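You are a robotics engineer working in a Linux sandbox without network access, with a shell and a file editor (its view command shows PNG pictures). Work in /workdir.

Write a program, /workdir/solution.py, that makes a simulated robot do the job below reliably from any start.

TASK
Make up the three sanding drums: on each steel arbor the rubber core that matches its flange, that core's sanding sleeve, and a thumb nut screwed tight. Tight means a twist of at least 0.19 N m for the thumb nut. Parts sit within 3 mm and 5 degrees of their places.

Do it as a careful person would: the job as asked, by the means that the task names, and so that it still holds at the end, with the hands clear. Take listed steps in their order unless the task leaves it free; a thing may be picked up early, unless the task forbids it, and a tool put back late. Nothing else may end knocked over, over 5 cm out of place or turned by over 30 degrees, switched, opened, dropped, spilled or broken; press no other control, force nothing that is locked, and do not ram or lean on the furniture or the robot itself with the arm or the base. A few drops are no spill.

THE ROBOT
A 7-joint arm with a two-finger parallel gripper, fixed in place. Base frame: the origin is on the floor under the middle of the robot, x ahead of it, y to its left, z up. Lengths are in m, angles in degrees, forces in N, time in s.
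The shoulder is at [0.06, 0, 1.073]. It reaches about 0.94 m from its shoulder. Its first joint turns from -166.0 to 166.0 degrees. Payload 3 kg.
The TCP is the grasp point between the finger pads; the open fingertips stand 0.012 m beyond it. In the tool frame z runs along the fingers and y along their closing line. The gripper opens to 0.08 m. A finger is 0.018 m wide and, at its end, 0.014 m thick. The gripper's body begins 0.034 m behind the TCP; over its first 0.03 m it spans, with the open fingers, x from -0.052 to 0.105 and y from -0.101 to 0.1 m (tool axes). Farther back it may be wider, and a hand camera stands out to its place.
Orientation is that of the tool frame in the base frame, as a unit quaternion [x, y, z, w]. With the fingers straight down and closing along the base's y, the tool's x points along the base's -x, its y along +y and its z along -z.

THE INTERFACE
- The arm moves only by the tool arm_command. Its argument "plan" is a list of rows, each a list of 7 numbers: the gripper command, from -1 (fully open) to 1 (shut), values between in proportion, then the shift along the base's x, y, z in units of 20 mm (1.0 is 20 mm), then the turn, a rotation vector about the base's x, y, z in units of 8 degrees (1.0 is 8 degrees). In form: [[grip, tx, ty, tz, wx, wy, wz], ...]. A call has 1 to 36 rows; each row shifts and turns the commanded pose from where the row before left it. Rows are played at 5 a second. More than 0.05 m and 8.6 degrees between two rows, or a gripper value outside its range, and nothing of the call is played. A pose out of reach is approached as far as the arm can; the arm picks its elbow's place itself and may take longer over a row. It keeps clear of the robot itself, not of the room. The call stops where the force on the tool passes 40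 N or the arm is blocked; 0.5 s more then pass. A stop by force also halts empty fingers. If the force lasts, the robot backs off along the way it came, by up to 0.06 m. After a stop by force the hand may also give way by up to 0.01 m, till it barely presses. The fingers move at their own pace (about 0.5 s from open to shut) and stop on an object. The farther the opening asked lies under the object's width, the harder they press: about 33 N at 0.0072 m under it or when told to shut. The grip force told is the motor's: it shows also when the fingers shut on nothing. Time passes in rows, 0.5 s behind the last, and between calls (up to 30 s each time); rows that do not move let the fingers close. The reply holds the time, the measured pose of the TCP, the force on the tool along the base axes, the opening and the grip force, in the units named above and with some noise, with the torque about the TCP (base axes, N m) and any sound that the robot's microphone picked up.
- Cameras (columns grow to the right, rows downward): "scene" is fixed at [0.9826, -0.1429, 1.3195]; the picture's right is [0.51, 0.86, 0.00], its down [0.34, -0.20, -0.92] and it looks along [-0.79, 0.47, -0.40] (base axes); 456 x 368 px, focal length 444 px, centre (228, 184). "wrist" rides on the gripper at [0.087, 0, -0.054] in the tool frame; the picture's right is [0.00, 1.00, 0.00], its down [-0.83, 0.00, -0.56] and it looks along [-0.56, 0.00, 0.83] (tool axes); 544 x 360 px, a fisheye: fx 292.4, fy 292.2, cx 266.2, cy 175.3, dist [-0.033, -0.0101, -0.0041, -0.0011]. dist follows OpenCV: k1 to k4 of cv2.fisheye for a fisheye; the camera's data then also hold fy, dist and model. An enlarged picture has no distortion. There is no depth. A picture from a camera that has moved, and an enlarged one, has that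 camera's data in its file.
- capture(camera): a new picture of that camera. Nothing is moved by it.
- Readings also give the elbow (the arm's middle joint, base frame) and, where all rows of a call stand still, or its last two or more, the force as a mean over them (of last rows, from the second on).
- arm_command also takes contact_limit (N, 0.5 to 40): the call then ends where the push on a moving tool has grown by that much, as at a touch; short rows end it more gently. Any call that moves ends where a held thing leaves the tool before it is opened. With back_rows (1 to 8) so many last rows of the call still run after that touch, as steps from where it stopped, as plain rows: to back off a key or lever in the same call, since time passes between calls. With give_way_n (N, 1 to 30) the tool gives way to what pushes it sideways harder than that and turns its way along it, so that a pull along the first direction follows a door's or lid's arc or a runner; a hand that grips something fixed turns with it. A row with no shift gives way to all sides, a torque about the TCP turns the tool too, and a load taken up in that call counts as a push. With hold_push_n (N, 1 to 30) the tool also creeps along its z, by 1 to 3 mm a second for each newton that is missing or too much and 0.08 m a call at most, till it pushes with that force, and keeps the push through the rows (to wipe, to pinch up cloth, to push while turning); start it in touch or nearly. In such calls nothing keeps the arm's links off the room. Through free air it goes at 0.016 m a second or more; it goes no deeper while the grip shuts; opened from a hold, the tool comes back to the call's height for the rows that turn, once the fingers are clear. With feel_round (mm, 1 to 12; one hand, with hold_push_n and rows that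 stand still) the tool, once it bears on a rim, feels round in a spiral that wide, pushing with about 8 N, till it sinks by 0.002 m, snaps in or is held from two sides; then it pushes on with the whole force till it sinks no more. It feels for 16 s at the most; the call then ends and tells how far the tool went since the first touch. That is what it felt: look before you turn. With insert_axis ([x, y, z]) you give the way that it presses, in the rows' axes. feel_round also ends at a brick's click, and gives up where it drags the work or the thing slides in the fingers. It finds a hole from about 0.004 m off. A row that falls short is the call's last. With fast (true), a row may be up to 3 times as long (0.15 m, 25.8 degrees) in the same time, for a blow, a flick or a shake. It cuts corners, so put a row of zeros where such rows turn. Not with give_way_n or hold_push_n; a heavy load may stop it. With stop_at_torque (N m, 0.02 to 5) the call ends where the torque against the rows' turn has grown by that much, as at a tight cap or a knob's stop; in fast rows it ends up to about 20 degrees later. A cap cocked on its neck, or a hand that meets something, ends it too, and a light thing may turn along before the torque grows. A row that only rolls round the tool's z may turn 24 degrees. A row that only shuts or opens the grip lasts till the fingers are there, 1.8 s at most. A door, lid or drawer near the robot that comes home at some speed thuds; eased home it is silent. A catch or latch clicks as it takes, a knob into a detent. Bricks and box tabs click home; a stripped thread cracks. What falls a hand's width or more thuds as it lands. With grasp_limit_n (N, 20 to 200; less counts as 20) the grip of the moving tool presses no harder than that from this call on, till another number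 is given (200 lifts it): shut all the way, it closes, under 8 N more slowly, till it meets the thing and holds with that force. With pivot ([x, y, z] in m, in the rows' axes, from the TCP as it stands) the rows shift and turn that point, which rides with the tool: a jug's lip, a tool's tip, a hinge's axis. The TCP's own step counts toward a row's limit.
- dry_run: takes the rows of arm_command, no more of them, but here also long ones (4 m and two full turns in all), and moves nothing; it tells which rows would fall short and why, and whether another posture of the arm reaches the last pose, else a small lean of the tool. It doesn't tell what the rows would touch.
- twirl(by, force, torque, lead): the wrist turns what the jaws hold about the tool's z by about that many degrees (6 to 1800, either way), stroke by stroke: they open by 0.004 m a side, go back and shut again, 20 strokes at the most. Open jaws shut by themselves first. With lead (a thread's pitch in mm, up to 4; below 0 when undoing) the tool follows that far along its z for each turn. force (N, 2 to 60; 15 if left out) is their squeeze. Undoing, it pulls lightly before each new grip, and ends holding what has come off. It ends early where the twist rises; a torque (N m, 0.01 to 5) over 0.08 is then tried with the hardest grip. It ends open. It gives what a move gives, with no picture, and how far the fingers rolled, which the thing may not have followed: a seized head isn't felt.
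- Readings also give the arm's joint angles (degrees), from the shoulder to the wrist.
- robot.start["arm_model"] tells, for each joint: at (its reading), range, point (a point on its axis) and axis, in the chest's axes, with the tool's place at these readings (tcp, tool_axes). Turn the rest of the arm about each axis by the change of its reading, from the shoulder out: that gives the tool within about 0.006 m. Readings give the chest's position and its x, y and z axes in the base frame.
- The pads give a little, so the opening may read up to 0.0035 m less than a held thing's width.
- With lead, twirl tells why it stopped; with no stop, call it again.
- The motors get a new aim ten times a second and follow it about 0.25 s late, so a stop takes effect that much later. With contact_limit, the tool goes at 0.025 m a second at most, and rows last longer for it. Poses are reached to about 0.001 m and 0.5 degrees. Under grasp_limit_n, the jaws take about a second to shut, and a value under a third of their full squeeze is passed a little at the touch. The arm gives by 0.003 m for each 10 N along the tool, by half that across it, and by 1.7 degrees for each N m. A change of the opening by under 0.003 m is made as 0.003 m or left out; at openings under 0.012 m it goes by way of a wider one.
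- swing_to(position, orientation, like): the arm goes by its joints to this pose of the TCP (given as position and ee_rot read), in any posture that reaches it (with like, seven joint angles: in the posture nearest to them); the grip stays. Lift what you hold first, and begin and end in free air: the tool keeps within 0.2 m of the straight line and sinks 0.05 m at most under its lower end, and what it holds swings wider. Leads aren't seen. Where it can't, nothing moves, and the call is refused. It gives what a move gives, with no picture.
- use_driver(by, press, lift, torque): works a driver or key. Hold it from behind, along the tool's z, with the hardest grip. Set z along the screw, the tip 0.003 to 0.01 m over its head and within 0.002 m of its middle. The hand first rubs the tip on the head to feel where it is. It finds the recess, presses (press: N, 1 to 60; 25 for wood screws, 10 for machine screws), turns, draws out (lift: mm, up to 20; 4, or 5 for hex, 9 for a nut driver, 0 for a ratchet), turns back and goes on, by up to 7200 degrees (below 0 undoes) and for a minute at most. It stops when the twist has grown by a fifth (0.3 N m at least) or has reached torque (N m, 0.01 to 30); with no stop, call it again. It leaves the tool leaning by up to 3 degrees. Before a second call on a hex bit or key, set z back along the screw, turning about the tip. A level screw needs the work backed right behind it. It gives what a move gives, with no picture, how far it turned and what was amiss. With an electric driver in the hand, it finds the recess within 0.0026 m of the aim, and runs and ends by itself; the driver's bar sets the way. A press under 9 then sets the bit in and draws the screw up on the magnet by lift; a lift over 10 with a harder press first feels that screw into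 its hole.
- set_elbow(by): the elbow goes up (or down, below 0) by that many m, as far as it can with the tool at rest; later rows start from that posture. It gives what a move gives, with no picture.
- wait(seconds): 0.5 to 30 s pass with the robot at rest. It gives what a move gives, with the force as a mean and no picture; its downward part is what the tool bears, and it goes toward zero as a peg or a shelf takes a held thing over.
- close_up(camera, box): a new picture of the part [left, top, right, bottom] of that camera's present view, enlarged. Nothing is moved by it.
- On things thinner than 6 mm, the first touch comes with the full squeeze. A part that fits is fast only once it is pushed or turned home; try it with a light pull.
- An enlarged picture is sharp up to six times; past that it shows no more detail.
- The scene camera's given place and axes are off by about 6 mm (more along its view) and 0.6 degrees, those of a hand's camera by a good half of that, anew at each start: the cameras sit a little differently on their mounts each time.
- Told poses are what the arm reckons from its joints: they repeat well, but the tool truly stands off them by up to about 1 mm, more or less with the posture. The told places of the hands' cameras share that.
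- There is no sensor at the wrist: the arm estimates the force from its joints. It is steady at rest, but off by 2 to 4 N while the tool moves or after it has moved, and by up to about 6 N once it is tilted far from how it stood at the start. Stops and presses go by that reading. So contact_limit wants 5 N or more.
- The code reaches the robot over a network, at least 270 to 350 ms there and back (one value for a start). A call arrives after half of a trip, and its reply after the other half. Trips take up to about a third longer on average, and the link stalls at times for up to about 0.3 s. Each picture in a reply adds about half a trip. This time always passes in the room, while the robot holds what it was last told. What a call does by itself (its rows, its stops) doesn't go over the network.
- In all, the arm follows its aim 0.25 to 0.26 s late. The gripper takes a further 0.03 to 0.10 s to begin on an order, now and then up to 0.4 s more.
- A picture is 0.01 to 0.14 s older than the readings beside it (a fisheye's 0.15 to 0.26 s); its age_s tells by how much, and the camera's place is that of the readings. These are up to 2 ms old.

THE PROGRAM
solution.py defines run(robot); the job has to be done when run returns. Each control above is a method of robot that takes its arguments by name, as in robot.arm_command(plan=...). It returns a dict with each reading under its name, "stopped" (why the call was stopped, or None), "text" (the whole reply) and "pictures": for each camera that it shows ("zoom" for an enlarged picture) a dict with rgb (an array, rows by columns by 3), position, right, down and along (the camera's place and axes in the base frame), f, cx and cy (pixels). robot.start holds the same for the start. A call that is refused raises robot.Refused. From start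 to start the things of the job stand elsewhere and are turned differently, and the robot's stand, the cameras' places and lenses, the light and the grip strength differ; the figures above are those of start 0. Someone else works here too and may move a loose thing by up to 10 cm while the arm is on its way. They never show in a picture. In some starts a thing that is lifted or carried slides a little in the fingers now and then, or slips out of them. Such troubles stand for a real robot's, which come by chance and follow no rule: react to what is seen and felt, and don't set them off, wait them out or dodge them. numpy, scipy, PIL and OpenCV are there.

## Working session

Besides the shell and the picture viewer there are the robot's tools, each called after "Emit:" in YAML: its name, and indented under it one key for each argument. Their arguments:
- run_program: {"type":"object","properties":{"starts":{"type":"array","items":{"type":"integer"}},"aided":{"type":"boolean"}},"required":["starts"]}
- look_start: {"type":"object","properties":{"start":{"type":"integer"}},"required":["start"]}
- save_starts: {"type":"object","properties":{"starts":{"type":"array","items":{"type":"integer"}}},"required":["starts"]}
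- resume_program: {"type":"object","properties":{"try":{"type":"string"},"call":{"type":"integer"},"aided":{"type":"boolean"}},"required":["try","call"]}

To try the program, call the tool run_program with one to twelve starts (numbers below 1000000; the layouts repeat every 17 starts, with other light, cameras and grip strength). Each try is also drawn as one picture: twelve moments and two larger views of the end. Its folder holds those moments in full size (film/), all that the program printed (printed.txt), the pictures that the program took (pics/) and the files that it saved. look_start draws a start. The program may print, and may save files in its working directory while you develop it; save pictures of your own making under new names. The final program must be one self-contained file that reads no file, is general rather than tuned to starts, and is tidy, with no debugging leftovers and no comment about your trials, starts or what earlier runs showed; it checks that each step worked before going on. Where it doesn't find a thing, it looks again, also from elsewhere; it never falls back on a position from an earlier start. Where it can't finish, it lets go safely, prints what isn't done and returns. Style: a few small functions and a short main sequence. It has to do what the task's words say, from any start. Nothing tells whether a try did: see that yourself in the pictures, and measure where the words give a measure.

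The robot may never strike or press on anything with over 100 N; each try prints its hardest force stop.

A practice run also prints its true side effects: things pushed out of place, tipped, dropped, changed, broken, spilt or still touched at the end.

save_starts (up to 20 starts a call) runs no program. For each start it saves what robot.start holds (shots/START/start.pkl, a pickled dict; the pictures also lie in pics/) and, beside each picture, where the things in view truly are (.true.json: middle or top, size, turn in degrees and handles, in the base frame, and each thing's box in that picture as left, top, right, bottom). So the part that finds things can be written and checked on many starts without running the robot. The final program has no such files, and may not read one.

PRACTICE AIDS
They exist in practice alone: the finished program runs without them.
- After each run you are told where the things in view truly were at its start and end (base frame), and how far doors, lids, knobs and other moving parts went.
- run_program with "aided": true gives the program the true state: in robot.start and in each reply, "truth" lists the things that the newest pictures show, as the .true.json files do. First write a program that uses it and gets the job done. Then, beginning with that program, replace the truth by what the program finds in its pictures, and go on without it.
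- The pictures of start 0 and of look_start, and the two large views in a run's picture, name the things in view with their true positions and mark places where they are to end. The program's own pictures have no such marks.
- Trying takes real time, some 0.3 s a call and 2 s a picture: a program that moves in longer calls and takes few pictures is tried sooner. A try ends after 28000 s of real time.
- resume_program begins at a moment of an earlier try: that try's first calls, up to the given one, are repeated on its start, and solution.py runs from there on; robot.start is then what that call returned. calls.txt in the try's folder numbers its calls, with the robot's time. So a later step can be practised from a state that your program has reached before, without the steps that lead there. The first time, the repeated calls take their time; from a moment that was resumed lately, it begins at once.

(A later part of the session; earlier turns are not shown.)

```bash
cd /workdir; cat dev/p2.py; cat dev/p3.py
```

```text
STEEL = (-1.0, 0.0, 1.0)


def find_edges(view, tone, outline, reach):
    """Where the tone falls most steeply across a closed outline: pixels, normals per metre, contrast."""
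    pixels = view.project(outline)
    tangent = np.roll(pixels, -1, 0) - np.roll(pixels, 1, 0)
    normal = tangent[:, ::-1] * [1, -1] / (np.linalg.norm(tangent, axis=1, keepdims=True) + 1e-9)
    normal *= np.sign((normal * (pixels - pixels.mean(0))).sum())
    scale = view.picture["f"] / np.linalg.norm(outline.mean(0) - view.eye)
    span = max(reach * scale, 2) + 2
    offsets = np.arange(-span, span, 0.25)
    profile = sample(view.logs, pixels[:, None] + offsets[:, None] * normal[:, None])
    falls = np.nan_to_num(profile[:, :-12] - profile[:, 12:])
    steepest = (falls @ tone).argmax(1)
    fall = falls[np.arange(len(pixels)), steepest]
    bleed = -fall.mean(1)  # blur shifts an edge toward its darker side
    return pixels + (offsets[steepest + 6] + bleed)[:, None] * normal, normal / scale, fall @ tone


def fit_outlines(outlines, values, spread, tone, reaches):
    """Adjusts values till outlines(values), pairs of view and outline, lie on edges. Also gives their support."""
    def misses(change):
        return np.concatenate([((view.project(outline) - found) * normal).sum(1) for (view, outline), (found, normal, _)
                               in zip(outlines(values + change * spread), edges)])

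    change = np.zeros(len(values))
    for reach in reaches:
        edges = [find_edges(view, tone, outline, reach) for view, outline in outlines(values + change * spread)]
        clear = np.clip(np.concatenate([edge[2] for edge in edges]) / 0.08 - 0.5, 0, 1)
        miss = misses(change)
        slopes = np.transpose([(misses(change + nudge) - miss) * 1e3 for nudge in np.eye(len(values)) / 1e3])
        step = 0 * change
        for tolerance in reach * np.geomspace(1, 0.2, 8):
            weighted = slopes.T * clear / (1 + ((miss + slopes @ step) / tolerance) ** 2) ** 2 / (2 * tolerance) ** 2
            step = -np.linalg.solve(weighted @ slopes + np.eye(len(values)), weighted @ miss + change)
        change += step
    support = np.mean(clear * np.exp(-(misses(change) / (reaches[-1] / 2)) ** 2))
    return values + change * spread, support


def fit_flanges(mount, views, flanges, reaches, mount_spread):
    def outlines(values):
        mount[:] = values[7:]
        return [(view, [*values[2 * size:2 * size + 2], values[6]] + FLANGE_RADII[size] * circle) for size, view in views]

    circle = heading(np.arange(0, 360, 4))
    spread = np.array([0.01] * 7 + [mount_spread] * 6)
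    values, support = fit_outlines(outlines, np.r_[flanges[:, :2].ravel(), flanges[0, 2], mount], spread, STEEL, reaches)
    return np.c_[values[:6].reshape(3, 2), [values[6]] * 3], support


def measure_rack(hand, flanges):
    """Measures the flanges from three sides, far and then near, and with them how the camera sits on the hand."""
    views = []
    for height, yaws in ((0.24, (-80, 40, 160)), (0.095, (160, 40, -80))):
        for yaw in yaws:
            hand.move(flanges[1] + height * UP, (polar(flanges[1])[0] + yaw, 0))
            hand.rest()
            views += [(size, hand.zoom(flanges[size], 0.045)) for size in range(3)]
        flanges, support = fit_flanges(hand.mount, views, flanges, (0.012, 0.008, 0.004, 0.002, 0.001), 0.005)
        if support < 0.4:
            break
    return flanges, support


def find_rack(hand):
    scene = hand.robot.start["pictures"]["scene"]
    ray = scene["along"] + 0.17 * scene["down"]
    bearing, _ = polar(scene["position"] + ray * (USUAL_BENCH - scene["position"][2]) / ray[2])
    for aside, distance in product((0, 30, -30, 60, -60), (0.48, 0.62)):
        hand.move(around_robot(bearing + aside, distance, USUAL_BENCH + 0.32), (bearing + aside, 15))
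        score, flanges = spot_rack(hand.look())
        if score > 0.55:
            flanges, support = measure_rack(hand, flanges)
            note("measured", round(support,2), (flanges*1000).round(1).tolist(), (hand.mount*1000).round(1))
            if support > 0.4:
                return flanges
    raise Trouble("the rack with the arbors was not found")


STEP = 0.003
CIRCLE = heading(np.arange(0, 360, 6))
SHADES = np.array([[1 / 3, 1, 0], [1 / 3, -1, 1], [1 / 3, 0, -1]])


@dataclass(frozen=True)
class Kind:
    name: str
    radii: tuple
    profile: tuple
    tone: tuple
    shades: tuple
    grip: float
    squeeze: float


CORE = Kind("core", (0.013, 0.019, 0.025), ((-0.025, 0.0018), (-0.0232, 0), (0.0232, 0), (0.025, 0.0018)),
            (-0.5, 0, 0), ((-3, -0.14, -0.22), (-0.4, 0.06, 0.04)), 0.008, 20)
SLEEVE = Kind("sleeve", (0.016, 0.022, 0.028), ((-0.0245, 0), (0.0245, 0)),
              (1.4, -0.7, -0.7), ((-3, 0.25, -0.03), (-0.35, 0.6, 0.25)), 0.008, 20)
NUT = Kind("nut", (0.0123,) * 3, ((-0.008, 0.0023), (-0.003, 0), (0.008, 0)),
           (0, 1, -1), ((-2, -0.15, 0.36), (0.6, 0.4, 1.3)), 0.002, 200)
KINDS = CORE, SLEEVE, NUT


def unit(vector):
    return vector / np.linalg.norm(vector, axis=-1, keepdims=True)


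def frame_round(axis):
    first = unit(np.cross(axis, [0.6, 0.5, 0.62]))
    return np.array([first, np.cross(axis, first), axis])


@dataclass(eq=False)
class Part:
    kind: Kind
    radius: float
    centre: np.ndarray
    axis: np.ndarray

    @property
    def half(self):
        return self.kind.profile[-1][0]

    def rims(self):
        rings = [(self.radius - inset) * CIRCLE + level * UP for level, inset in self.kind.profile]
        return self.centre + np.vstack(rings) @ frame_round(self.axis)

    def outline(self, eye):
        frame = frame_round(unit(self.centre - eye))
        rims = (self.rims() - eye) @ frame.T
        sides = ConvexHull(rims[:, :2] / rims[:, 2:] * np.linalg.norm(self.centre - eye)).equations
        return self.centre + CIRCLE / (CIRCLE @ sides.T / -sides[:, 2]).max(1, keepdims=True) @ frame


def coloured(view, kind):
    shades = (view.logs - np.nanmedian(view.logs[::4, ::4], axis=(0, 1))) @ SHADES
    return np.float32(np.all((shades > kind.shades[0]) & (shades < kind.shades[1]), -1) + 0 * shades[..., 0])


def fit_part(part, views, reaches, shifts, tilts=()):
    def moved(values):
        turn = Rotation.from_rotvec(values[len(shifts):] @ np.reshape(tilts, (-1, 3)))
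        return replace(part, centre=part.centre + values[:len(shifts)] @ shifts, axis=turn.apply(part.axis))

    def outlines(values):
        trial = moved(values)
        return [(view, trial.outline(view.eye)) for view in views]

    values, support = fit_outlines(outlines, np.zeros(len(shifts) + len(tilts)), 1, part.kind.tone, reaches)
    return support, moved(values)


def colour_spots(masks, grid, radius):
    votes = np.array([sample(mask, view.project(grid)) for view, mask in masks.items()])
    share = np.nansum(votes, 0) / np.maximum(np.isfinite(votes).sum(0), 2)
    share = ndimage.gaussian_filter(share, 0.6 * radius / STEP)
    return grid[(share == ndimage.maximum_filter(share, 7)) & (share > 0.12)]


def colour_share(part, masks):
    normals = CIRCLE @ frame_round(part.axis)
    wall = part.centre + (part.radius - 0.0025) * normals
    hits = np.array([sample(mask, view.project(wall[None]))[0] for view, mask in masks.items()])
    facing = np.array([(unit(view.eye - wall) * normals).sum(1).clip(0) ** 2 for view in masks])
    return np.nansum(hits * facing) / (facing[np.isfinite(hits)].sum() + 1e-6)


def seek(part, views, shifts):
    """Moves the part by that shift which gives its outline the most contrast. Also gives that contrast, up to 1."""
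    shifts, scores = shifts.reshape(-1, 1, 3), 0
    for view in views:
        outline = part.outline(view.eye)
        inner, outer = (sample(view.logs, view.project(outline + shifts + side * unit(outline - part.centre)))
                        for side in (-0.003, 0.002))
        scores += np.nan_to_num(np.tanh((inner - outer) @ part.kind.tone / 0.15)).mean(1) / len(views)
    return scores.max(), replace(part, centre=part.centre + shifts[scores.argmax(), 0])


def best(scored):
    return max(scored, key=lambda pair: pair[0])


def identify(kind, spot, views):
    shifts = floor_grid(np.zeros(3), 0.024, STEP)
    score, part = best(seek(Part(kind, radius, spot, UP), views, shifts) for radius in set(kind.radii))
    return score, fit_part(part, views, (0.004, 0.004), 0.01 * np.eye(3)[:2])[1]


def find_parts(kind, views, middle):
    masks, found = {view: coloured(view, kind) for view in views}, []
    for spot in colour_spots(masks, floor_grid(middle + kind.profile[-1][0] * UP, 0.52, STEP), kind.radii[1]):
        around = spot + 0.02 * CIRCLE[None]
        seeing = [view for view in views if np.isfinite(sample(masks[view], view.project(around))).all()]
        if len(seeing) > 1:
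            score, part = identify(kind, spot, sorted(seeing, key=lambda view: np.linalg.norm(view.eye - spot))[:6])
            if score > 0.45 and colour_share(part, masks) > 0.3:
                found.append((score, part))
    note(kind.name, [(round(s, 2), p.radius, p.centre.round(4).tolist()) for s, p in sorted(found, key=lambda f: -f[0])])
    parts = []
    for radius in kind.radii:
        _, part = best([(0, None)] + [pair for pair in found if pair[1].radius == radius])
        if part:
            parts.append(part)
            found = [pair for pair in found if np.linalg.norm(pair[1].centre - part.centre) > 0.015]
    return parts
```

```bash
cd /workdir; cat dev/p4.py; cat dev/r1.py; cat dev/log.py; cat dev/data.py
```

```text
def agreement(views, grid):
    """How well the fine detail of the views matches, were it lying at the grid's points."""
    total = power = count = 0
    for view in views:
        flat = sample(view.logs[..., 0], view.project(grid))
        detail = flat - cv2.GaussianBlur(flat, (5, 5), 0)
        count += np.isfinite(detail)
        detail = np.nan_to_num(detail)
        detail /= np.sqrt(cv2.GaussianBlur(detail ** 2, (7, 7), 0) + 0.012 ** 2)
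        total, power = total + detail, power + detail ** 2
    return cv2.GaussianBlur((total ** 2 - power) / (count * (count - 1) + 6), (0, 0), 1.5)


def relief(views, middle):
    """Points on the edges of whatever stands on the bench."""
    grid, heights = floor_grid(middle, 0.52, STEP), np.arange(0, 0.17, 0.004)
    scores = np.array([agreement(views, grid + height * UP) for height in heights])
    likely = (scores == ndimage.maximum_filter1d(scores, 9, axis=0)) & (scores > 0.2)
    levels, rows, columns = np.nonzero(likely)
    points, scores, votes = grid[rows, columns] + np.outer(heights[levels], UP), scores[likely], 0
    for view in views:
        best = np.zeros(view.logs.shape[:2])
        pixels = tuple(np.clip(view.project(points)[:, ::-1], 0, np.subtract(best.shape, 1)).astype(int).T)
        np.maximum.at(best, pixels, scores)
        votes += np.isfinite(view.logs[pixels][:, 0]) * np.sign(scores - 0.75 * ndimage.maximum_filter(best, 3)[pixels])
    return points[votes > 1]


HAND_BOXES = np.array([  # x from, x to, |y| from, |y| to, z of the front; fingers as when shut
    [-10, 10, 0, 14, 12], [-10, 10, 0, 20, -8], [-10, 10, 0, 27, -16],
    [-20, 20, -103, 103, -34], [-25, 25, -103, 103, -48], [-32, 32, -103, 103, -72], [-53, 0, -18, 18, -46],
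    [77, 112, -14, 14, -50], [50, 82, -14, 14, -70], [0, 50, -14, 14, -82], [-44, 44, -44, 44, -105],
    [40, 112, -50, 50, -90], [-65, 65, -65, 65, -130]]) / 1000
FINGER_BOXES = 3
PAD = 0.007
FINGER_GAP = 0.006
ARBOR = 0.058
TALL = 0.1
SIZES = "small", "medium", "large"


def survey(hand, middle):
    """Pictures from three arcs over the rack; the outer arc looks back toward the robot."""
    bearing, distance = polar(middle)
    distance = np.clip(distance, 0.44, 0.62)
    bearings, views = bearing + np.degrees(np.linspace(-0.3, 0.3, 5) / distance), []
    hand.move(at_height(hand.place, middle[2] + 0.25), hand.angles)
    for out, yaw, lean in ((0.09, 165, 25), (0.05, 0, 10), (-0.1, 0, 10)):
        for bearing in bearings:
            hand.move(around_robot(bearing, distance + out, middle[2] + 0.3), (bearing + yaw, lean))
            views.append(hand.look())
        bearings = bearings[::-1]
    return views


class Bench:
    def __init__(self, flanges):
        self.flanges, self.level = flanges, flanges[0, 2] - FLANGE_TOP
        self.loose, self.fitted, self.vacant, self.clutter = [], [], [], None

    def seat(self, kind, size):
        foot = self.flanges[size] + (2 * CORE.profile[-1][0] * UP if kind is NUT else 0)
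        return Part(kind, kind.radii[size], foot + kind.profile[-1][0] * UP, UP)

    def known_points(self):
        along = unit(self.flanges[2] - self.flanges[0])
        patch = floor_grid(np.zeros(3), 1, 0.05).reshape(-1, 3)[:, :2] * BOARD
        board = self.flanges[1] - FLANGE_SHIFTS[1] * along - 0.003 * UP + patch @ [along, np.cross(UP, along)]
        tips = [flange + ARBOR * UP + 0.004 * CIRCLE[::3] for flange in self.flanges]
        return np.vstack([board, *tips, *(part.rims() for part in self.loose + self.fitted)])

    def look_over(self, hand):
        middle = at_height(self.flanges[1], self.level)
        views = survey(hand, middle)
        self.loose = [part for kind in KINDS for part in find_parts(kind, views, middle)]
        points = relief(views, middle)
        gaps, _ = KDTree(self.known_points()[:, :2]).query(points[:, :2])
        strange = (gaps > 0.012) & (points[:, 2] > self.level + 0.003)
        for part in self.loose:
            strange &= np.linalg.norm((points - part.centre)[:, :2], axis=1) > part.radius
        self.clutter = points[strange | (points[:, 2] > self.level + TALL)]

    def risk(self, near):
        """A function that rates how hard the hand would meet things on its way to a pose near that place."""
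        known = self.known_points()
        points, weights = np.vstack([known, self.clutter]), np.r_[[1] * len(known), [0.2] * len(self.clutter)]
        spread = np.linalg.norm((points - near)[:, :2], axis=1)
        points, weights = points[spread < 0.17], weights[spread < 0.17]
        berths = np.where(points[:, 2] > self.level + TALL, 0.005, 0.001)

        def rate(tcp, turn, opening):
            boxes = HAND_BOXES.copy()
            boxes[:FINGER_BOXES, 2:4] += opening / 2
            x, y, z = ((points - tcp) @ turn.as_matrix()).T[..., None]
            gaps = np.max([boxes[:, 0] - x, x - boxes[:, 1], boxes[:, 2] - abs(y), abs(y) - boxes[:, 3], z - boxes[:, 4]], 0)
            slope, _, drop = turn.as_matrix()[2]
            lowest = tcp[2] + (boxes[:, :2] * slope + boxes[:, 4:] * drop)[FINGER_BOXES:].min() - self.level
            return weights @ np.exp(-gaps.min(1).clip(0) / berths) + 0.3 * np.exp(-gaps[:, FINGER_BOXES:].min().clip(0) / 0.01) + 30 * np.exp(-lowest / 0.0015) + strain(tcp, turn)
        return rate


def strain(tcp, turn):
    forward = turn.apply(UP)
    wrist = tcp - 0.207 * forward - SHOULDER
    stretch = np.hypot(wrist @ forward, np.linalg.norm(np.cross(wrist, forward)) - 0.088)
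    return np.exp((stretch - 0.695) / 0.005)


def grip_place(part, turn, level):
    tcp = part.centre + part.kind.grip * part.axis - turn.apply(PAD * UP)
    slope, _, drop = abs(turn.as_matrix()[2])
    return at_height(tcp, max(tcp[2], level + 0.004 + 0.009 * slope + 0.012 * drop))


def upright_lean(axis):
    return np.degrees(np.arctan2(axis[0], -axis[2]))


def plan_grasp(bench, part):
    rate, bearing, options = bench.risk(part.centre), polar(part.centre)[0], []
    for yaw, lean in product(range(-90, 181, 3), (0, -10, 10, -15, 15, -20, 20, -25, 25, -29, 30, 40, 50)):
        turn = attitude(bearing + yaw, lean)
        bother = abs(yaw - 30) / 1000 + abs(lean) / 40 + (part.kind is NUT and lean != 0)
        if options and -bother < best(options)[0]:
            continue
        risk = rate(grip_place(part, turn, bench.level), turn, 2 * (part.radius + FINGER_GAP))
        options.append((-risk - bother, (bearing + yaw, lean)))
    return best(options)


def lower(hand, place, angles, limit=8):
    for share, pace in ((0.88, 0.005), (1, 0.003)):
        stop = hand.play(hand.steps_to(hand.place + share * (place - hand.place), angles, pace), contact_limit=limit)
        if stop:
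            return stop


def look_closely(hand, part):
    hand.rest()
    views = [hand.zoom(part.centre, part.radius + 0.04)]
    score, found = seek(part, views, floor_grid(np.zeros(3), 0.015, STEP))
    support, found = fit_part(found, views, (0.004, 0.002, 0.001), 0.01 * np.eye(3)[:2])
    note("close", part.kind.name, part.radius, round(score, 2), round(support, 2), (found.centre * 1000).round(1), ((found.centre - part.centre) * 1000).round(1))
    if support < 0.25:
        raise Trouble(f"the {part.kind.name} is no longer where it was")
    return found


def pick(hand, bench, part):
    merit, angles = plan_grasp(bench, part)
    note("plan", part.kind.name, part.radius, round(merit, 2), round(angles[0] - polar(part.centre)[0]), angles[1])
    turn = attitude(*angles)
    forward = turn.apply(UP)

    def backed(height):
        tcp = grip_place(part, turn, bench.level)
        return tcp + forward * (bench.level + height - tcp[2]) / forward[2]

    hand.opening = 2 * (part.radius + FINGER_GAP)
    hand.move(backed(0.15), angles)
    hand.move(backed(0.115), angles)
    part.centre = look_closely(hand, part).centre
    if stop := lower(hand, grip_place(part, turn, bench.level), angles):
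        raise Trouble(stop)
    hand.opening = 0
    hand.play(np.zeros((3, 6)), grasp_limit_n=part.kind.squeeze)
    note("grip", hand.now["grip_width"], hand.now["finger_force"])
    if not -0.0045 < hand.now["grip_width"] - 2 * part.radius < 0.002:
        raise Trouble(f"the fingers did not close on the {part.kind.name}")
    bench.loose.remove(part)
    bench.vacant.append(part.centre)
    held = replace(part, centre=hand.turn.inv().apply(part.centre - hand.place) * [1, 0, 1], axis=unit(hand.turn.inv().apply(part.axis) * [1, 0, 1]))
    check_hold(hand, held)
    hand.move(backed(0.1 + part.half + part.kind.grip + PAD + abs(angles[1]) / 1000), angles, 0.02)
    return held


def check_hold(hand, held):
    hand.rest()
    across, closing, forward = hand.turn.as_matrix().T
    part = replace(held, centre=hand.place + hand.turn.apply(held.centre), axis=hand.turn.apply(held.axis))
    views = [hand.zoom(part.centre, part.radius + 0.035)]
    support, still = fit_part(part, views, (0.003, 0.002, 0.001), 0.003 * np.array([np.cross(closing, part.axis), closing]))
    support2, slid = fit_part(part, views, (0.008, 0.005, 0.003, 0.002, 0.001), 0.005 * np.array([across, closing, forward]), [0.2 * closing])
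    f = lambda p: (hand.turn.inv().apply(p.centre - part.centre) * 1000).round(1)
    note("hold", (held.centre * 1000).round(1), round(support, 2), f(still), round(support2, 2), f(slid), round(upright_lean(hand.turn.inv().apply(slid.axis)) - upright_lean(held.axis), 1), hand.now["grip_width"])
    return held


def put(hand, bench, held, centre):
    lean, rate, bearing = upright_lean(held.axis), bench.risk(centre), polar(centre)[0]
    opening = 2 * (held.radius + FINGER_GAP)
    turns = {bearing + yaw: attitude(bearing + yaw, lean) for yaw in range(-90, 181, 5)}
    merit, yaw = best((-rate(centre - turn.apply(held.centre), turn, opening) - abs(yaw - bearing - 30) / 1000, yaw) for yaw, turn in turns.items())
    note("put", round(merit, 2), round(yaw - bearing), round(lean, 1))
    angles, tcp = (yaw, lean), centre - turns[yaw].apply(held.centre)
    hand.move(at_height(tcp, hand.place[2]), angles, 0.03)
    check_hold(hand, held)
    stop = lower(hand, tcp - 0.002 * UP, angles)
    hand.rest()
    miss = hand.place - tcp
    note("down", (miss * 1000).round(1), hand.now["contact_force"], stop)
    hand.opening = opening
    hand.play(np.zeros((2, 6)))
    forward = hand.turn.apply(UP)
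    hand.move(hand.place + forward * (bench.level + 0.15 - hand.place[2]) / forward[2], angles, 0.02)


def fit(hand, bench, kind, size):
    seat = bench.seat(kind, size)
    part = next((part for part in bench.loose if (part.kind, part.radius) == (kind, seat.radius)), None)
    if not part:
        raise Trouble("not found")
    held = pick(hand, bench, part)
    if kind is NUT and abs(upright_lean(held.axis)) > 3:
        stands = [Part(NUT, part.radius, at_height(spot, bench.level + part.half), UP) for spot in bench.vacant]
        _, part = best((plan_grasp(bench, stand)[0], stand) for stand in stands)
        put(hand, bench, held, part.centre)
        bench.loose.append(part)
        held = pick(hand, bench, part)
    if kind is NUT:
        seat.centre = seat.centre + 0.0075 * UP
    put(hand, bench, held, seat.centre)
    look_closely(hand, seat)
    bench.fitted.append(seat)


def run(robot):
    hand = Hand(robot)
    bench = Bench(find_rack(hand))
    pickle.dump(dict(flanges=bench.flanges, mount=hand.mount), open('cal.pkl', 'wb'))
    bench.look_over(hand)
    for kind, size in product(KINDS, range(3)):
        for attempt in range(2):
            try:
                fit(hand, bench, kind, size)
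                break
            except Trouble as trouble:
                print(kind.name, size, str(trouble)[:90]); note("TROUBLE", trouble)
                hand.look()
                hand.opening = hand.now["grip_width"] + 0.01
                hand.play(np.zeros((2, 6)))
                forward = hand.turn.apply(UP)
                hand.move(hand.place + forward * (bench.level + 0.15 - hand.place[2]) / forward[2], hand.angles, 0.02)
                hand.opening = OPEN
                bench.look_over(hand)


import pickle
class Spy:
    def __init__(s, robot):
        s.r, s.start, s.Refused, s.last, s.n, s.calls = robot, robot.start, robot.Refused, robot.start, 0, 0
    def __getattr__(s, name):
        def call(**kw):
            r = getattr(s.r, name)(**kw); s.calls += 1
            if 'position' in r: s.last = r
            if r.get('pictures'):
                pickle.dump(dict(pic=list(r['pictures'].values())[0], truth=r.get('truth'), kw=kw, last={k: v for k, v in s.last.items() if k not in ('pictures', 'truth')}), open(f'v{s.calls:03d}.pkl', 'wb'))
            with open('trace.txt', 'a') as f:
                skip = ('elbow', 'chest', 'joints allow', 'mean force')
                print(s.calls, name, {k: v for k, v in kw.items() if k != 'plan'}, ' | '.join(l for l in r['text'].split('\n') if not l.startswith(skip)), file=f)
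            return r
        return call
_run = run
def note(*a):
    with open('notes.txt', 'a') as f: print(_spy.calls, round(_spy.last['time']), *a, file=f)
def run(robot):
    global _spy
    _spy = Spy(robot)
    _run(_spy)
import pickle,glob,cv2,numpy as np,sys
def source(*names):
    g={}
    exec(''.join(open('/workdir/dev/%s.py'%n).read() for n in names),g)
    return g
def load(run,g,n=15):
    cal=pickle.load(open(run+'/cal.pkl','rb'))
    ds=[pickle.load(open(f,'rb')) for f in sorted(glob.glob(run+'/v*.pkl'))[-n:]]
    views=[g['View'](d['pic'],np.array(d['last']['position']),cal['mount']) for d in ds]
    truth={}
    for d in ds:
        for t in d['truth']: truth[(t['name'],tuple(t['centre']))]=t
    return cal['flanges'],views,list(truth.values())
RUNS=sorted(glob.glob('/workdir/runs/015_*'))
def crop(view,parts,half=None,tone=None,size=270):
    px=view.project(parts[0].outline(view.eye)); c=px.mean(0); half=half or np.abs(px-c).max()*1.5
    s=size/(2*half); M=np.float32([[s,0,size/2-s*c[0]],[0,s,size/2-s*c[1]]])
    im=np.ascontiguousarray(view.picture['rgb'][...,::-1])
    if tone is not None:
        t=np.nan_to_num(view.logs@tone); t=t-np.median(t); im=cv2.cvtColor(np.uint8(np.clip(60+t*300,0,255)),cv2.COLOR_GRAY2BGR)
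    im=cv2.warpAffine(im,M,(size,size),flags=cv2.INTER_CUBIC)
    for p,col in zip(parts,[(0,255,0),(255,0,255),(255,255,0)]):
        for q in view.project(p.outline(view.eye)): cv2.circle(im,tuple(np.int32((q-c)*s+size/2).tolist()),1,col,-1)
    return im
def sheet(ims,cols,name='/tmp/m.png'):
    ims=list(ims)
    while len(ims)%cols: ims.append(ims[0]*0)
    cv2.imwrite(name,np.vstack([np.hstack(ims[i:i+cols]) for i in range(0,len(ims),cols)]))
```

```bash
cd /workdir; ls runs | tail -30; cat runs/018_start7/notes.txt | cut -c1-250 | head -80
```

```text
014_start0
014_start1
014_start10
014_start15
014_start28
014_start30
014_start5
014_start8
015_start1
015_start11
015_start12
015_start13
015_start16
015_start2
015_start3
015_start4
015_start6
015_start7
015_start9
016_start1
016_start11
016_start12
016_start13
016_start2
016_start7
017_start0
017_start1
017_start12
018_start11
018_start7
33 44 measured 0.84 [[185.1, -614.4, 892.7], [107.7, -613.7, 892.7], [19.3, -612.8, 892.7]] [  2.5 -35.6 -99.8   6.    3.9  -4.2]
79 111 core [(np.float64(0.89), 0.025, [0.3631, -0.5302, 0.8937]), (np.float64(0.82), 0.019, [0.1791, -0.4859, 0.8937]), (np.float64(0.82), 0.013, [0.3288, -0.7109, 0.8937]), (np.float64(0.55), 0.019, [0.6445, -0.7175, 0.8937]), (np.float64(0.53), 0.
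79 111 sleeve [(np.float64(0.9), 0.028, [0.0833, -0.4696, 0.8932]), (np.float64(0.82), 0.022, [-0.0632, -0.4988, 0.8932]), (np.float64(0.81), 0.016, [0.2384, -0.4712, 0.8932]), (np.float64(0.78), 0.028, [0.0833, -0.4696, 0.8932])]
79 111 nut [(np.float64(0.96), 0.0123, [0.205, -0.5377, 0.8767]), (np.float64(0.91), 0.0123, [0.1382, -0.5474, 0.8767]), (np.float64(0.84), 0.0123, [0.0145, -0.7663, 0.8767]), (np.float64(0.52), 0.0123, [-0.3534, -0.7413, 0.8767])]
79 111 plan core 0.025 -0.06 30 0
83 121 close core 0.025 0.99 0.88 [ 362.7 -527.8  893.7] [-0.4  2.4  0. ]
86 129 grip 0.0477 20.8
88 130 hold [-0.3 -0.  14.1] 0.6 [-1.3 -0.  -0. ] 0.63 [ 1.   0.2 -0.4] 4.6 0.0477
92 138 hold [-0.3 -0.  14.1] 0.59 [-1.2  0.  -0. ] 0.67 [ 1.1 -0.1 -0.5] 4.4 0.0477
97 146 try core 2 (0, 0) [-0.   0.4 -3.9] [-0.5  0.2  7.7] [-0.2, -0.2, -0.4] 
100 149 hold [-0.3 -0.  14.1] 0.61 [-1.6 -0.1 -0. ] 0.65 [ 0.7 -0.1 -0.5] 3.7 0.0477
105 158 try core 2 (0.7, 0) [ 1.  -0.1 -4. ] [0.7 0.3 8.9] [0.2, -1.3, -1.6] 
108 162 hold [-0.3 -0.  14.1] 0.51 [-2.1 -0.1 -0. ] 0.62 [ 0.1 -0.1 -0.6] 5.6 0.0476
113 170 try core 2 (-0.7, 0) [-0.6 -0.4 -4.1] [-0.9  0.1 -0.2] [0.5, 0.4, 0.3] stopped in row 9: the force on the tool changed by
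114 182    feel [-1.8  0.  58. ] 12.4 [0.0, 0.5, -0.1] stopped in row 10: it sank and bears again, or is held from two sides; the commanded pose is now the measured one 
117 188 hold [-0.3 -0.  14.1] 0.61 [-1.3 -0.  -0. ] 0.69 [ 1.   0.  -0.6] 3.2 0.0476
122 196 try core 2 (0, 0.7) [ 0.1 -0.1 -3.4] [-0.   0.2  8.1] [0.6, -1.3, 0.0] 
125 200 hold [-0.3 -0.  14.1] 0.6 [-1.9 -0.1 -0. ] 0.63 [ 0.5 -0.1 -0.7] 3.7 0.0476
130 208 try core 2 (0, -0.7) [ 0.4 -0.7 -4.4] [ 0.1 -0.8  7.5] [2.4, -1.6, -0.5] 
133 212 hold [-0.3 -0.  14.1] 0.6 [-1.9 -0.1 -0. ] 0.65 [ 0.4 -0.1 -0.6] 3.5 0.0476
138 221 try core 2 (1.3, 0) [ 1.5 -0.3 -4.5] [1.5 0.2 8.1] [-0.7, -0.2, -0.2] 
141 224 hold [-0.3 -0.  14.1] 0.49 [-2.4 -0.2 -0. ] 0.59 [-0.4 -0.2 -0.8] 5.2 0.0475
146 232 try core 2 (-1.3, 0) [-0.7 -0.6 -4.5] [-0.4 -0.7 -0.5] [1.0, 0.1, 0.3] stopped in row 9: the force on the tool changed by
147 238    feel [-1.2 -0.1 57.9] 5.8 [0.6, 0.8, 1.3] stopped in row 10: it sank and bears again, or is held from two sides; the commanded pose is now the measured one 
150 243 hold [-0.3 -0.  14.1] 0.62 [-1.2  0.1 -0. ] 0.69 [ 1.   0.1 -0.6] 3.2 0.0475
155 252 try core 2 (0, 1.3) [-0.4  1.4 -3.8] [-0.3  0.5  6.8] [-2.1, -3.0, 1.7] 
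158 255 hold [-0.3 -0.  14.1] 0.57 [-2.  -0.1 -0. ] 0.64 [ 0.3 -0.  -0.7] 4.1 0.0475
163 265 try core 2 (0, -1.3) [-0.1 -1.5 -4.1] [-0.3 -0.3  8.5] [0.9, 0.0, 0.5] 
166 268 hold [-0.3 -0.  14.1] 0.6 [-1.9 -0.1 -0. ] 0.64 [ 0.6 -0.  -0.7] 4.3 0.0475
171 277 try core 2 (2.2, 0) [ 1.8  0.1 -3.9] [2.2 0.4 8.5] [0.8, -1.4, -0.1] 
174 280 hold [-0.3 -0.  14.1] 0.48 [-2.6 -0.1 -0. ] 0.59 [-1.3 -0.4 -0.7] 5.2 0.0475
179 288 try core 2 (-3.5, 0) [-3.2 -0.4 -3.7] [-3.7 -0.3 -1.6] [1.2, 0.3, 1.2] stopped in row 8: the force on the tool changed by
180 308    feel [-1.6 -0.4 58.9] 19.4 [-0.5, -0.6, -0.1] stopped in row 10: it sank and bears again, or is held from two sides; the commanded pose is now the measured one 
183 313 hold [-0.3 -0.  14.1] 0.42 [-0.2 -0.2 -0. ] 0.83 [ 0.8 -0.1 -2.1] -0.4 0.0482
188 322 try core 2 (0, 0) [ 0.9  0.1 -4.1] [-0.4  0.1  7.7] [1.2, -2.2, 0.4] 
191 325 hold [-0.3 -0.  14.1] 0.42 [-0.4 -0.3 -0. ] 0.85 [ 0.7 -0.1 -2. ] -0.1 0.0482
195 333 plan sleeve 0.028 -0.57 150 -10
199 341 close sleeve 0.028 0.99 0.93 [  83.2 -469.8  893.2] [-0.1 -0.2  0. ]
202 349 grip 0.0538 18.3
204 350 hold [ 1.6 -0.  15.2] 0.59 [-0.1  0.3  0. ] 0.76 [-0.5 -0.1  1.2] 2.2 0.0538
208 358 hold [ 1.6 -0.  15.2] 0.69 [-0.4 -0.2  0.1] 0.71 [-0.8 -0.1  0.6] 0.8 0.0538
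213 368 try sleeve 2 (0, 0) [-0.7  0.1 -4.5] [1.4 0.  7.6] [-1.3, 0.1, 0.2] 
216 370 hold [ 1.6 -0.  15.2] 0.66 [-0.4 -0.1  0.1] 0.68 [-0.5 -0.2  0.3] 0.4 0.0538
221 380 try sleeve 2 (0.7, 0) [ 0.2 -0.1 -3.5] [ 3.1 -0.1  8.1] [-0.3, -0.8, 0.2] 
224 383 hold [ 1.6 -0.  15.2] 0.51 [-1.3  0.   0.2] 0.66 [-0.2 -0.   0.4] 4.2 0.0538
229 392 try sleeve 2 (-0.7, 0) [-1.3  0.1 -4.9] [0.8 0.2 7.6] [0.0, -0.4, 0.2] 
232 395 hold [ 1.6 -0.  15.2] 0.65 [ 0.8 -0.4 -0.1] 0.67 [ 0.6 -0.2  0.4] 1.3 0.0538
237 404 try sleeve 2 (0, 0.7) [-0.8  0.9 -4.2] [2.1 0.3 8.1] [-1.0, 0.3, 0.7] 
240 407 hold [ 1.6 -0.  15.2] 0.65 [-0.3  0.   0.1] 0.7 [-0.3  0.1  0.4] 0.6 0.0538
245 416 try sleeve 2 (0, -0.7) [-1.  -0.9 -4.3] [ 1.3 -0.5  7.2] [0.8, 0.2, 0.3] 
248 419 hold [ 1.6 -0.  15.2] 0.65 [-0.5 -0.   0.1] 0.68 [0.2 0.2 0.3] 1.8 0.0538
253 428 try sleeve 2 (1.3, 0) [ 1.5 -0.3 -4.1] [ 3.2 -0.7  8.3] [0.8, 0.1, 1.8] 
256 432 hold [ 1.6 -0.  15.2] 0.49 [-1.1  0.1  0.2] 0.67 [-0.7  0.3  0.2] 3.9 0.0536
261 440 try sleeve 2 (-1.3, 0) [-2.6  0.1 -3.8] [-1.8  0.2  2.9] [0.4, 0.1, 0.2] stopped in row 11: the force on the tool changed b
262 446    feel [ 2.3 -0.5 21.4] 5.1 [0.1, -0.9, 0.4] stopped in row 10: it sank and bears again, or is held from two sides; the commanded pose is now the measured one 
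265 449 hold [ 1.6 -0.  15.2] 0.71 [ 0.6 -0.1 -0.1] 0.71 [ 0.5 -0.1  0.1] 0.0 0.0533
270 458 try sleeve 2 (0, 1.3) [-0.9  0.8 -5. ] [1.2 0.9 7.3] [-1.3, -4.2, 0.9] 
273 461 hold [ 1.6 -0.  15.2] 0.65 [-1.2 -0.2  0.2] 0.66 [-0.1 -0.1  0.5] 2.7 0.0533
278 471 try sleeve 2 (0, -1.3) [-0.3 -1.7 -3.7] [ 1.6 -1.1  8.8] [1.1, 2.0, 1.7] 
281 474 hold [ 1.6 -0.  15.2] 0.62 [-1.3 -0.   0.2] 0.69 [-0.3  0.3  0.3] 2.5 0.0533
286 483 try sleeve 2 (2.2, 0) [ 1.9 -0.3 -4.1] [3.6 0.2 7.8] [0.4, -3.2, 0.4] 
289 486 hold [ 1.6 -0.  15.2] 0.5 [-1.2 -0.1  0.2] 0.68 [-0.7  0.2  0.1] 4.4 0.0533
294 495 try sleeve 2 (-3.5, 0) [-3.8  0.  -3.7] [-4.  -0.1  1.9] [0.0, -0.5, 2.6] stopped in row 12: the force on the tool changed b
295 500    feel [ 0.5 -0.3 15.6] 4.9 [-0.8, -0.4, 0.3] stopped in row 10: it sank and bears again, or is held from two sides; the commanded pose is now the measured one 
298 503 hold [ 1.6 -0.  15.2] 0.72 [ 0.8 -0.  -0.1] 0.76 [ 0.6  0.  -0.1] -1.0 0.0533
303 512 try sleeve 2 (0, 0) [-0.8  0.1 -4.6] [1.4 0.1 7.6] [0.8, -3.1, 0.3] 
306 515 hold [ 1.6 -0.  15.2] 0.57 [-0.6  0.1  0.1] 0.67 [0.  0.2 0.1] 2.1 0.0533
310 524 plan nut 0.0123 -0.3 174 0
314 532 close nut 0.0123 0.99 0.82 [ 204.7 -537.3  876.7] [-0.4  0.5  0. ]
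317 541 grip 0.0234 33.1
319 542 hold [0.5 0.  9.8] 0.73 [-0.1 -0.1 -0. ] 0.79 [ 0.2 -0.1 -0.2] 3.2 0.0234
323 551 hold [0.5 0.  9.8] 0.63 [0.3 0.1 0. ] 0.75 [ 1.1  0.  -0.8] 2.2 0.0234
328 560 try nut 2 (0, 0) [-0.3  0.3 -4.2] [-0.3 -0.2  1.1] [0.1, -0.4, 1.6] stopped in row 10: the force on the tool changed b
329 564    feel [-0.2 -0.2  1.2] 4.6 [0.0, -0.4, 1.0] stopped in row 10: it sank and bears again, or is held from two sides; the commanded pose is now the measured one 
332 567 hold [0.5 0.  9.8] 0.62 [-0.5  0.2 -0. ] 0.78 [ 0.8  0.2 -1. ] 2.7 0.0232
337 576 try nut 2 (0.7, 0) [ 1.1 -0.1 -4.1] [0.2 0.1 1.4] [1.3, -0.5, 1.6] stopped in row 9: the force on the tool changed by
338 581    feel [0.3 0.1 1.5] 4.8 [1.0, -0.6, 1.3] stopped in row 10: it sank and bears again, or is held from two sides; the commanded pose is now the measured one 
341 583 hold [0.5 0.  9.8] 0.57 [-1.4  0.1 -0. ] 0.77 [ 0.1  0.2 -1.2] 3.0 0.0232
346 592 try nut 2 (-0.7, 0) [-0.5  0.3 -4.2] [-0.3  0.1  1.2] [0.3, -0.8, 1.4] stopped in row 10: the force on the tool changed b
347 597    feel [-0.1  0.1  1.4] 4.8 [0.5, -1.5, 1.3] stopped in row 10: it sank and bears again, or is held from two sides; the commanded pose is now the measured one 
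```

View /workdir/start0/pics/000_scene.png

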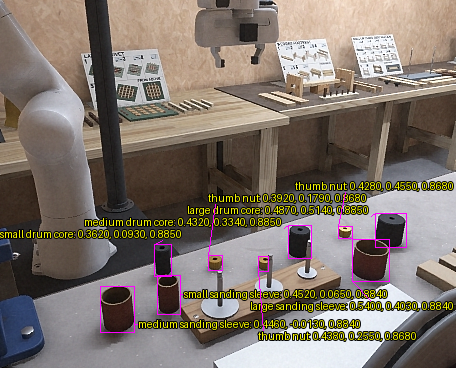

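```bash
cd /workdir; cat runs/017_start0/notes.txt | cut -c1-200 | head -50; ls runs/017_start0 | head -20; ls runs/017_start0 | wc -l; ls /tmp/*.py 2>/dev/null | head -80
```

```text
32 45 view 165 0 0.16 0
33 45 view 165 0 0.16 1
34 45 view 165 0 0.16 2
37 49 view 165 0 0.24 0
38 49 view 165 0 0.24 1
39 49 view 165 0 0.24 2
42 54 view 165 0 0.085 0
43 54 view 165 0 0.085 1
44 54 view 165 0 0.085 2
47 58 view 165 0 0.12 0
48 58 view 165 0 0.12 1
49 58 view 165 0 0.12 2
52 63 view 165 25 0.16 0
53 63 view 165 25 0.16 1
54 63 view 165 25 0.16 2
57 67 view 165 25 0.24 0
58 67 view 165 25 0.24 1
59 67 view 165 25 0.24 2
62 72 view 165 25 0.085 0
63 72 view 165 25 0.085 1
64 72 view 165 25 0.085 2
67 76 view 165 25 0.12 0
68 76 view 165 25 0.12 1
69 76 view 165 25 0.12 2
72 82 view 100 0 0.16 0
73 82 view 100 0 0.16 1
74 82 view 100 0 0.16 2
77 86 view 100 0 0.24 0
78 86 view 100 0 0.24 1
79 86 view 100 0 0.24 2
82 91 view 100 0 0.085 0
83 91 view 100 0 0.085 1
84 91 view 100 0 0.085 2
87 95 view 100 0 0.12 0
88 95 view 100 0 0.12 1
89 95 view 100 0 0.12 2
92 100 view 30 0 0.16 0
93 100 view 30 0 0.16 1
94 100 view 30 0 0.16 2
97 105 view 30 0 0.24 0
98 105 view 30 0 0.24 1
99 105 view 30 0 0.24 2
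102 110 view 30 0 0.085 0
103 110 view 30 0 0.085 1
104 110 view 30 0 0.085 2
107 114 view 30 0 0.12 0
108 114 view 30 0 0.12 1
109 114 view 30 0 0.12 2
112 118 view 30 -22 0.16 0
113 118 view 30 -22 0.16 1
cal.pkl
calls.txt
film
film.png
notes.txt
pics
printed.txt
solution.py
trace.txt
v003.pkl
v006.pkl
v009.pkl
v010.pkl
v013.pkl
v014.pkl
v017.pkl
v018.pkl
v021.pkl
v024.pkl
v025.pkl
106
/tmp/a.py
/tmp/b.py
/tmp/c.py
/tmp/d.py
/tmp/e.py
/tmp/f.py
/tmp/g.py
/tmp/h.py
```

```bash
cd /workdir; ls -lt /tmp/*.py; cat /tmp/h.py; awk '{print $4,$5}' runs/017_start0/notes.txt | sort | uniq -c; tail -40 runs/017_start0/solution.py | head -20; grep -n "def run" -A22 runs/017_start0/solution.py | head -60
```

```text
-rw-r--r-- 1 agent agent 1518 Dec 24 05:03 /tmp/g.py
-rw-r--r-- 1 agent agent  517 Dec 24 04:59 /tmp/f.py
-rw-r--r-- 1 agent agent 1791 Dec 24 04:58 /tmp/e.py
-rw-r--r-- 1 agent agent  533 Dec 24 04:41 /tmp/d.py
-rw-r--r-- 1 agent agent  710 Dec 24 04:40 /tmp/a.py
-rw-r--r-- 1 agent agent  603 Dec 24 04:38 /tmp/c.py
-rw-r--r-- 1 agent agent  706 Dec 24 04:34 /tmp/b.py
-rw-r--r-- 1 agent agent  898 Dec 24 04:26 /tmp/h.py
import sys,glob; sys.path.insert(0,'dev')
from base import *
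d=sorted(glob.glob('runs/*'))[-1]
S=[pickle.load(open(f,'rb')) for f in sorted(glob.glob(d+'/shot*.pkl'))]
out=[]
for s,ax in ((S[0],0),(S[6],1)):
    pic=s['r']['pictures']['zoom'];R=Rot.from_quat(s['last']['ee_rot']).as_matrix()
    k=3.2
    u,v=np.meshgrid(np.arange(-130*k,130*k)/k/1000,np.arange(-170*k,30*k)/k/1000)
    U=project(pic,s['last']['position']+u[...,None]*R[:,ax]+v[...,None]*R[:,2]).astype(np.float32)
    im=cv2.remap(pic['rgb'][...,::-1],U[...,0],U[...,1],cv2.INTER_CUBIC)
    g=im.copy()
    for x in range(-130,130,10): cv2.line(g,(int((x+130)*k),0),(int((x+130)*k),999),(255,0,0) if x%50 else (0,0,255),1)
    for z in range(-170,30,10): cv2.line(g,(0,int((z+170)*k)),(999,int((z+170)*k)),(255,0,0) if z%50 else (0,0,255),1)
    out.append(cv2.addWeighted(im,.7,g,.3,0))
cv2.imwrite('/tmp/m.png',np.hstack(out))
     12 -30 0
     12 -85 0
     12 100 0
     12 165 0
     12 165 25
     12 30 -22
     12 30 0
            if support > 0.4:
                return flanges
    raise Trouble("the rack with the arbors was not found")

def run(robot):
    hand = Hand(robot)
    flanges = find_rack(hand)
    pickle.dump(dict(flanges=flanges, mount=hand.mount), open('cal.pkl', 'wb'))
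    b = polar(flanges[1])[0]
    for yaw, lean in ((165, 0), (165, 25), (100, 0), (30, 0), (30, -22), (-30, 0), (-85, 0)):
        for h in (0.16, 0.24, 0.085, 0.12):
            angles = b + yaw, lean
            hand.move(flanges[1] - attitude(*angles).apply((h + abs(lean) / 2000) * UP), angles)
            hand.rest()
            for size in range(3):
                hand.zoom(flanges[size] + 0.01 * UP, 0.05); note('view', yaw, lean, h, size)


import pickle
class Spy:
255:def run(robot):
256-    hand = Hand(robot)
257-    flanges = find_rack(hand)
258-    pickle.dump(dict(flanges=flanges, mount=hand.mount), open('cal.pkl', 'wb'))
259-    b = polar(flanges[1])[0]
260-    for yaw, lean in ((165, 0), (165, 25), (100, 0), (30, 0), (30, -22), (-30, 0), (-85, 0)):
261-        for h in (0.16, 0.24, 0.085, 0.12):
262-            angles = b + yaw, lean
263-            hand.move(flanges[1] - attitude(*angles).apply((h + abs(lean) / 2000) * UP), angles)
264-            hand.rest()
265-            for size in range(3):
266-                hand.zoom(flanges[size] + 0.01 * UP, 0.05); note('view', yaw, lean, h, size)
267-
268-
269-import pickle
270-class Spy:
271-    def __init__(s, robot):
272-        s.r, s.start, s.Refused, s.last, s.n, s.calls = robot, robot.start, robot.Refused, robot.start, 0, 0
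273-    def __getattr__(s, name):
274-        def call(**kw):
275-            r = getattr(s.r, name)(**kw); s.calls += 1
276-            if 'position' in r: s.last = r
277-            if r.get('pictures'):
--
287:def run(robot):
288-    global _spy
289-    _spy = Spy(robot)
290-    _run(_spy)
```

```bash
cd /workdir; head -34 runs/018_start7/trace.txt | cut -c1-260
```

```text
1 arm_command {} time: 2.9 | position: [0.1481, -0.4722, 1.1792] | ee_rot: [0.634, 0.762, 0.08, -0.102] | contact_force: [1.0, -0.9, -0.8] | wrist_torque: [0.16, 0.06, -0.07] | grip_width: 0.0799 | finger_force: 0.1 | joint angles: [-104.7, -5.3, 24.2, 105.9, 
2 wait {'seconds': 0.5} time: 4.3 | position: [0.1476, -0.4722, 1.1794] | ee_rot: [0.633, 0.764, 0.081, -0.1] | contact_force: [0.8, -0.5, -0.6] | wrist_torque: [0.12, 0.09, -0.12] | grip_width: 0.0799 | finger_force: 0.1 | joint angles: [-104.7, -5.3, 24.1, 1
3 capture {'camera': 'wrist'} taken
4 arm_command {} time: 9.3 | position: [0.1048, -0.6074, 1.1247] | ee_rot: [0.993, 0.12, 0.002, 0.002] | contact_force: [0.6, 0.8, 0.3] | wrist_torque: [-0.02, -0.03, 0.02] | grip_width: 0.0799 | finger_force: 0.0 | joint angles: [-107.7, 9.6, 23.6, 99.3, -3.7
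5 wait {'seconds': 0.5} time: 10.7 | position: [0.1047, -0.6072, 1.1246] | ee_rot: [0.992, 0.123, 0.003, 0.002] | contact_force: [0.5, 0.9, 0.5] | wrist_torque: [-0.03, -0.02, 0.01] | grip_width: 0.0799 | finger_force: 0.0 | joint angles: [-107.8, 9.5, 23.6, 9
6 close_up {'camera': 'wrist', 'box': [239, 0, 329, 60]} 5.12 times; it has an f, cx and cy of its own
7 close_up {'camera': 'wrist', 'box': [220, 40, 310, 130]} 5.28 times; it has an f, cx and cy of its own
8 close_up {'camera': 'wrist', 'box': [202, 110, 292, 200]} 5.85 times; it has an f, cx and cy of its own
9 arm_command {} time: 16.5 | position: [0.1045, -0.6071, 1.1242] | ee_rot: [0.388, 0.922, -0.001, 0.0] | contact_force: [0.2, 0.3, -0.8] | wrist_torque: [0.02, -0.14, 0.04] | grip_width: 0.0799 | finger_force: 0.0 | joint angles: [-114.3, 10.1, 30.9, 99.4, -5
10 wait {'seconds': 0.5} time: 17.8 | position: [0.1043, -0.6071, 1.1244] | ee_rot: [0.39, 0.921, -0.001, 0.0] | contact_force: [0.1, 0.2, -0.6] | wrist_torque: [0.02, -0.14, 0.05] | grip_width: 0.0799 | finger_force: 0.1 | joint angles: [-114.3, 10.1, 30.9, 9
11 close_up {'camera': 'wrist', 'box': [271, 85, 361, 175]} 5.57 times; it has an f, cx and cy of its own
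12 close_up {'camera': 'wrist', 'box': [222, 38, 312, 128]} 5.25 times; it has an f, cx and cy of its own
13 close_up {'camera': 'wrist', 'box': [158, 0, 248, 73]} 4.71 times; it has an f, cx and cy of its own
14 arm_command {} time: 23.8 | position: [0.104, -0.6071, 1.1246] | ee_rot: [-0.605, 0.797, 0.0, 0.0] | contact_force: [0.1, -1.3, -0.4] | wrist_torque: [0.12, -0.15, -0.2] | grip_width: 0.0799 | finger_force: 0.1 | joint angles: [-124.6, 11.6, 42.3, 99.2, -8.
15 wait {'seconds': 0.5} time: 25.1 | position: [0.1042, -0.6071, 1.1245] | ee_rot: [-0.603, 0.798, 0.0, 0.0] | contact_force: [0.2, -1.3, -0.4] | wrist_torque: [0.14, -0.12, -0.18] | grip_width: 0.0799 | finger_force: 0.1 | joint angles: [-124.5, 11.6, 42.3, 
16 close_up {'camera': 'wrist', 'box': [152, 59, 242, 149]} 5.15 times; it has an f, cx and cy of its own
17 close_up {'camera': 'wrist', 'box': [221, 38, 311, 128]} 5.25 times; it has an f, cx and cy of its own
18 close_up {'camera': 'wrist', 'box': [302, 19, 392, 109]} 4.40 times; it has an f, cx and cy of its own
19 arm_command {} time: 28.4 | position: [0.1085, -0.613, 0.9818] | ee_rot: [-0.603, 0.798, 0.001, 0.0] | contact_force: [-0.7, 0.3, 0.9] | wrist_torque: [0.02, -0.12, 0.03] | grip_width: 0.0799 | finger_force: 0.0 | joint angles: [-121.5, 21.1, 39.2, 109.5, -
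20 wait {'seconds': 0.5} time: 29.8 | position: [0.1083, -0.613, 0.9819] | ee_rot: [-0.603, 0.798, 0.0, 0.0] | contact_force: [-0.4, -0.1, 0.8] | wrist_torque: [0.03, -0.08, 0.03] | grip_width: 0.0799 | finger_force: 0.0 | joint angles: [-121.6, 21.1, 39.2, 10
21 close_up {'camera': 'wrist', 'box': [86, 110, 217, 240]} 3.26 times; it has an f, cx and cy of its own
22 close_up {'camera': 'wrist', 'box': [187, 71, 337, 222]} 3.36 times; it has an f, cx and cy of its own
23 close_up {'camera': 'wrist', 'box': [331, 43, 473, 186]} 2.42 times; it has an f, cx and cy of its own
24 arm_command {} time: 35.4 | position: [0.1084, -0.6131, 0.982] | ee_rot: [0.388, 0.921, -0.003, 0.0] | contact_force: [0.3, -0.8, -0.8] | wrist_torque: [0.13, -0.08, 0.0] | grip_width: 0.0799 | finger_force: 0.1 | joint angles: [-104.6, 17.6, 20.5, 110.1, -
25 wait {'seconds': 0.5} time: 36.7 | position: [0.1083, -0.6131, 0.982] | ee_rot: [0.386, 0.923, -0.003, 0.0] | contact_force: [-0.1, -1.1, -0.9] | wrist_torque: [0.17, -0.11, -0.01] | grip_width: 0.0799 | finger_force: 0.1 | joint angles: [-104.6, 17.6, 20.6
26 close_up {'camera': 'wrist', 'box': [276, 152, 399, 275]} 3.84 times; it has an f, cx and cy of its own
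27 close_up {'camera': 'wrist', 'box': [186, 72, 336, 222]} 3.36 times; it has an f, cx and cy of its own
28 close_up {'camera': 'wrist', 'box': [68, 0, 224, 129]} 2.10 times; it has an f, cx and cy of its own
29 arm_command {} time: 42.5 | position: [0.1082, -0.613, 0.982] | ee_rot: [0.992, 0.125, -0.001, 0.004] | contact_force: [0.5, 0.4, 0.6] | wrist_torque: [0.04, -0.12, -0.01] | grip_width: 0.0799 | finger_force: 0.0 | joint angles: [-92.2, 16.6, 7.2, 110.4, -2
30 wait {'seconds': 0.5} time: 43.9 | position: [0.1081, -0.6131, 0.9819] | ee_rot: [0.992, 0.127, -0.001, 0.003] | contact_force: [0.6, 0.6, 0.3] | wrist_torque: [0.04, -0.11, -0.01] | grip_width: 0.0799 | finger_force: 0.0 | joint angles: [-92.3, 16.6, 7.3, 
31 close_up {'camera': 'wrist', 'box': [214, 0, 385, 107]} 2.57 times; it has an f, cx and cy of its own
32 close_up {'camera': 'wrist', 'box': [186, 73, 336, 223]} 3.37 times; it has an f, cx and cy of its own
33 close_up {'camera': 'wrist', 'box': [176, 187, 290, 301]} 4.21 times; it has an f, cx and cy of its own
34 arm_command {} time: 47.2 | position: [0.1082, -0.6131, 1.1194] | ee_rot: [0.992, 0.128, 0.0, -0.002] | contact_force: [-0.1, -0.9, -0.7] | wrist_torque: [0.22, -0.23, -0.08] | grip_width: 0.0799 | finger_force: 0.1 | joint angles: [-90.4, 10.2, 5.4, 98.2, 
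```

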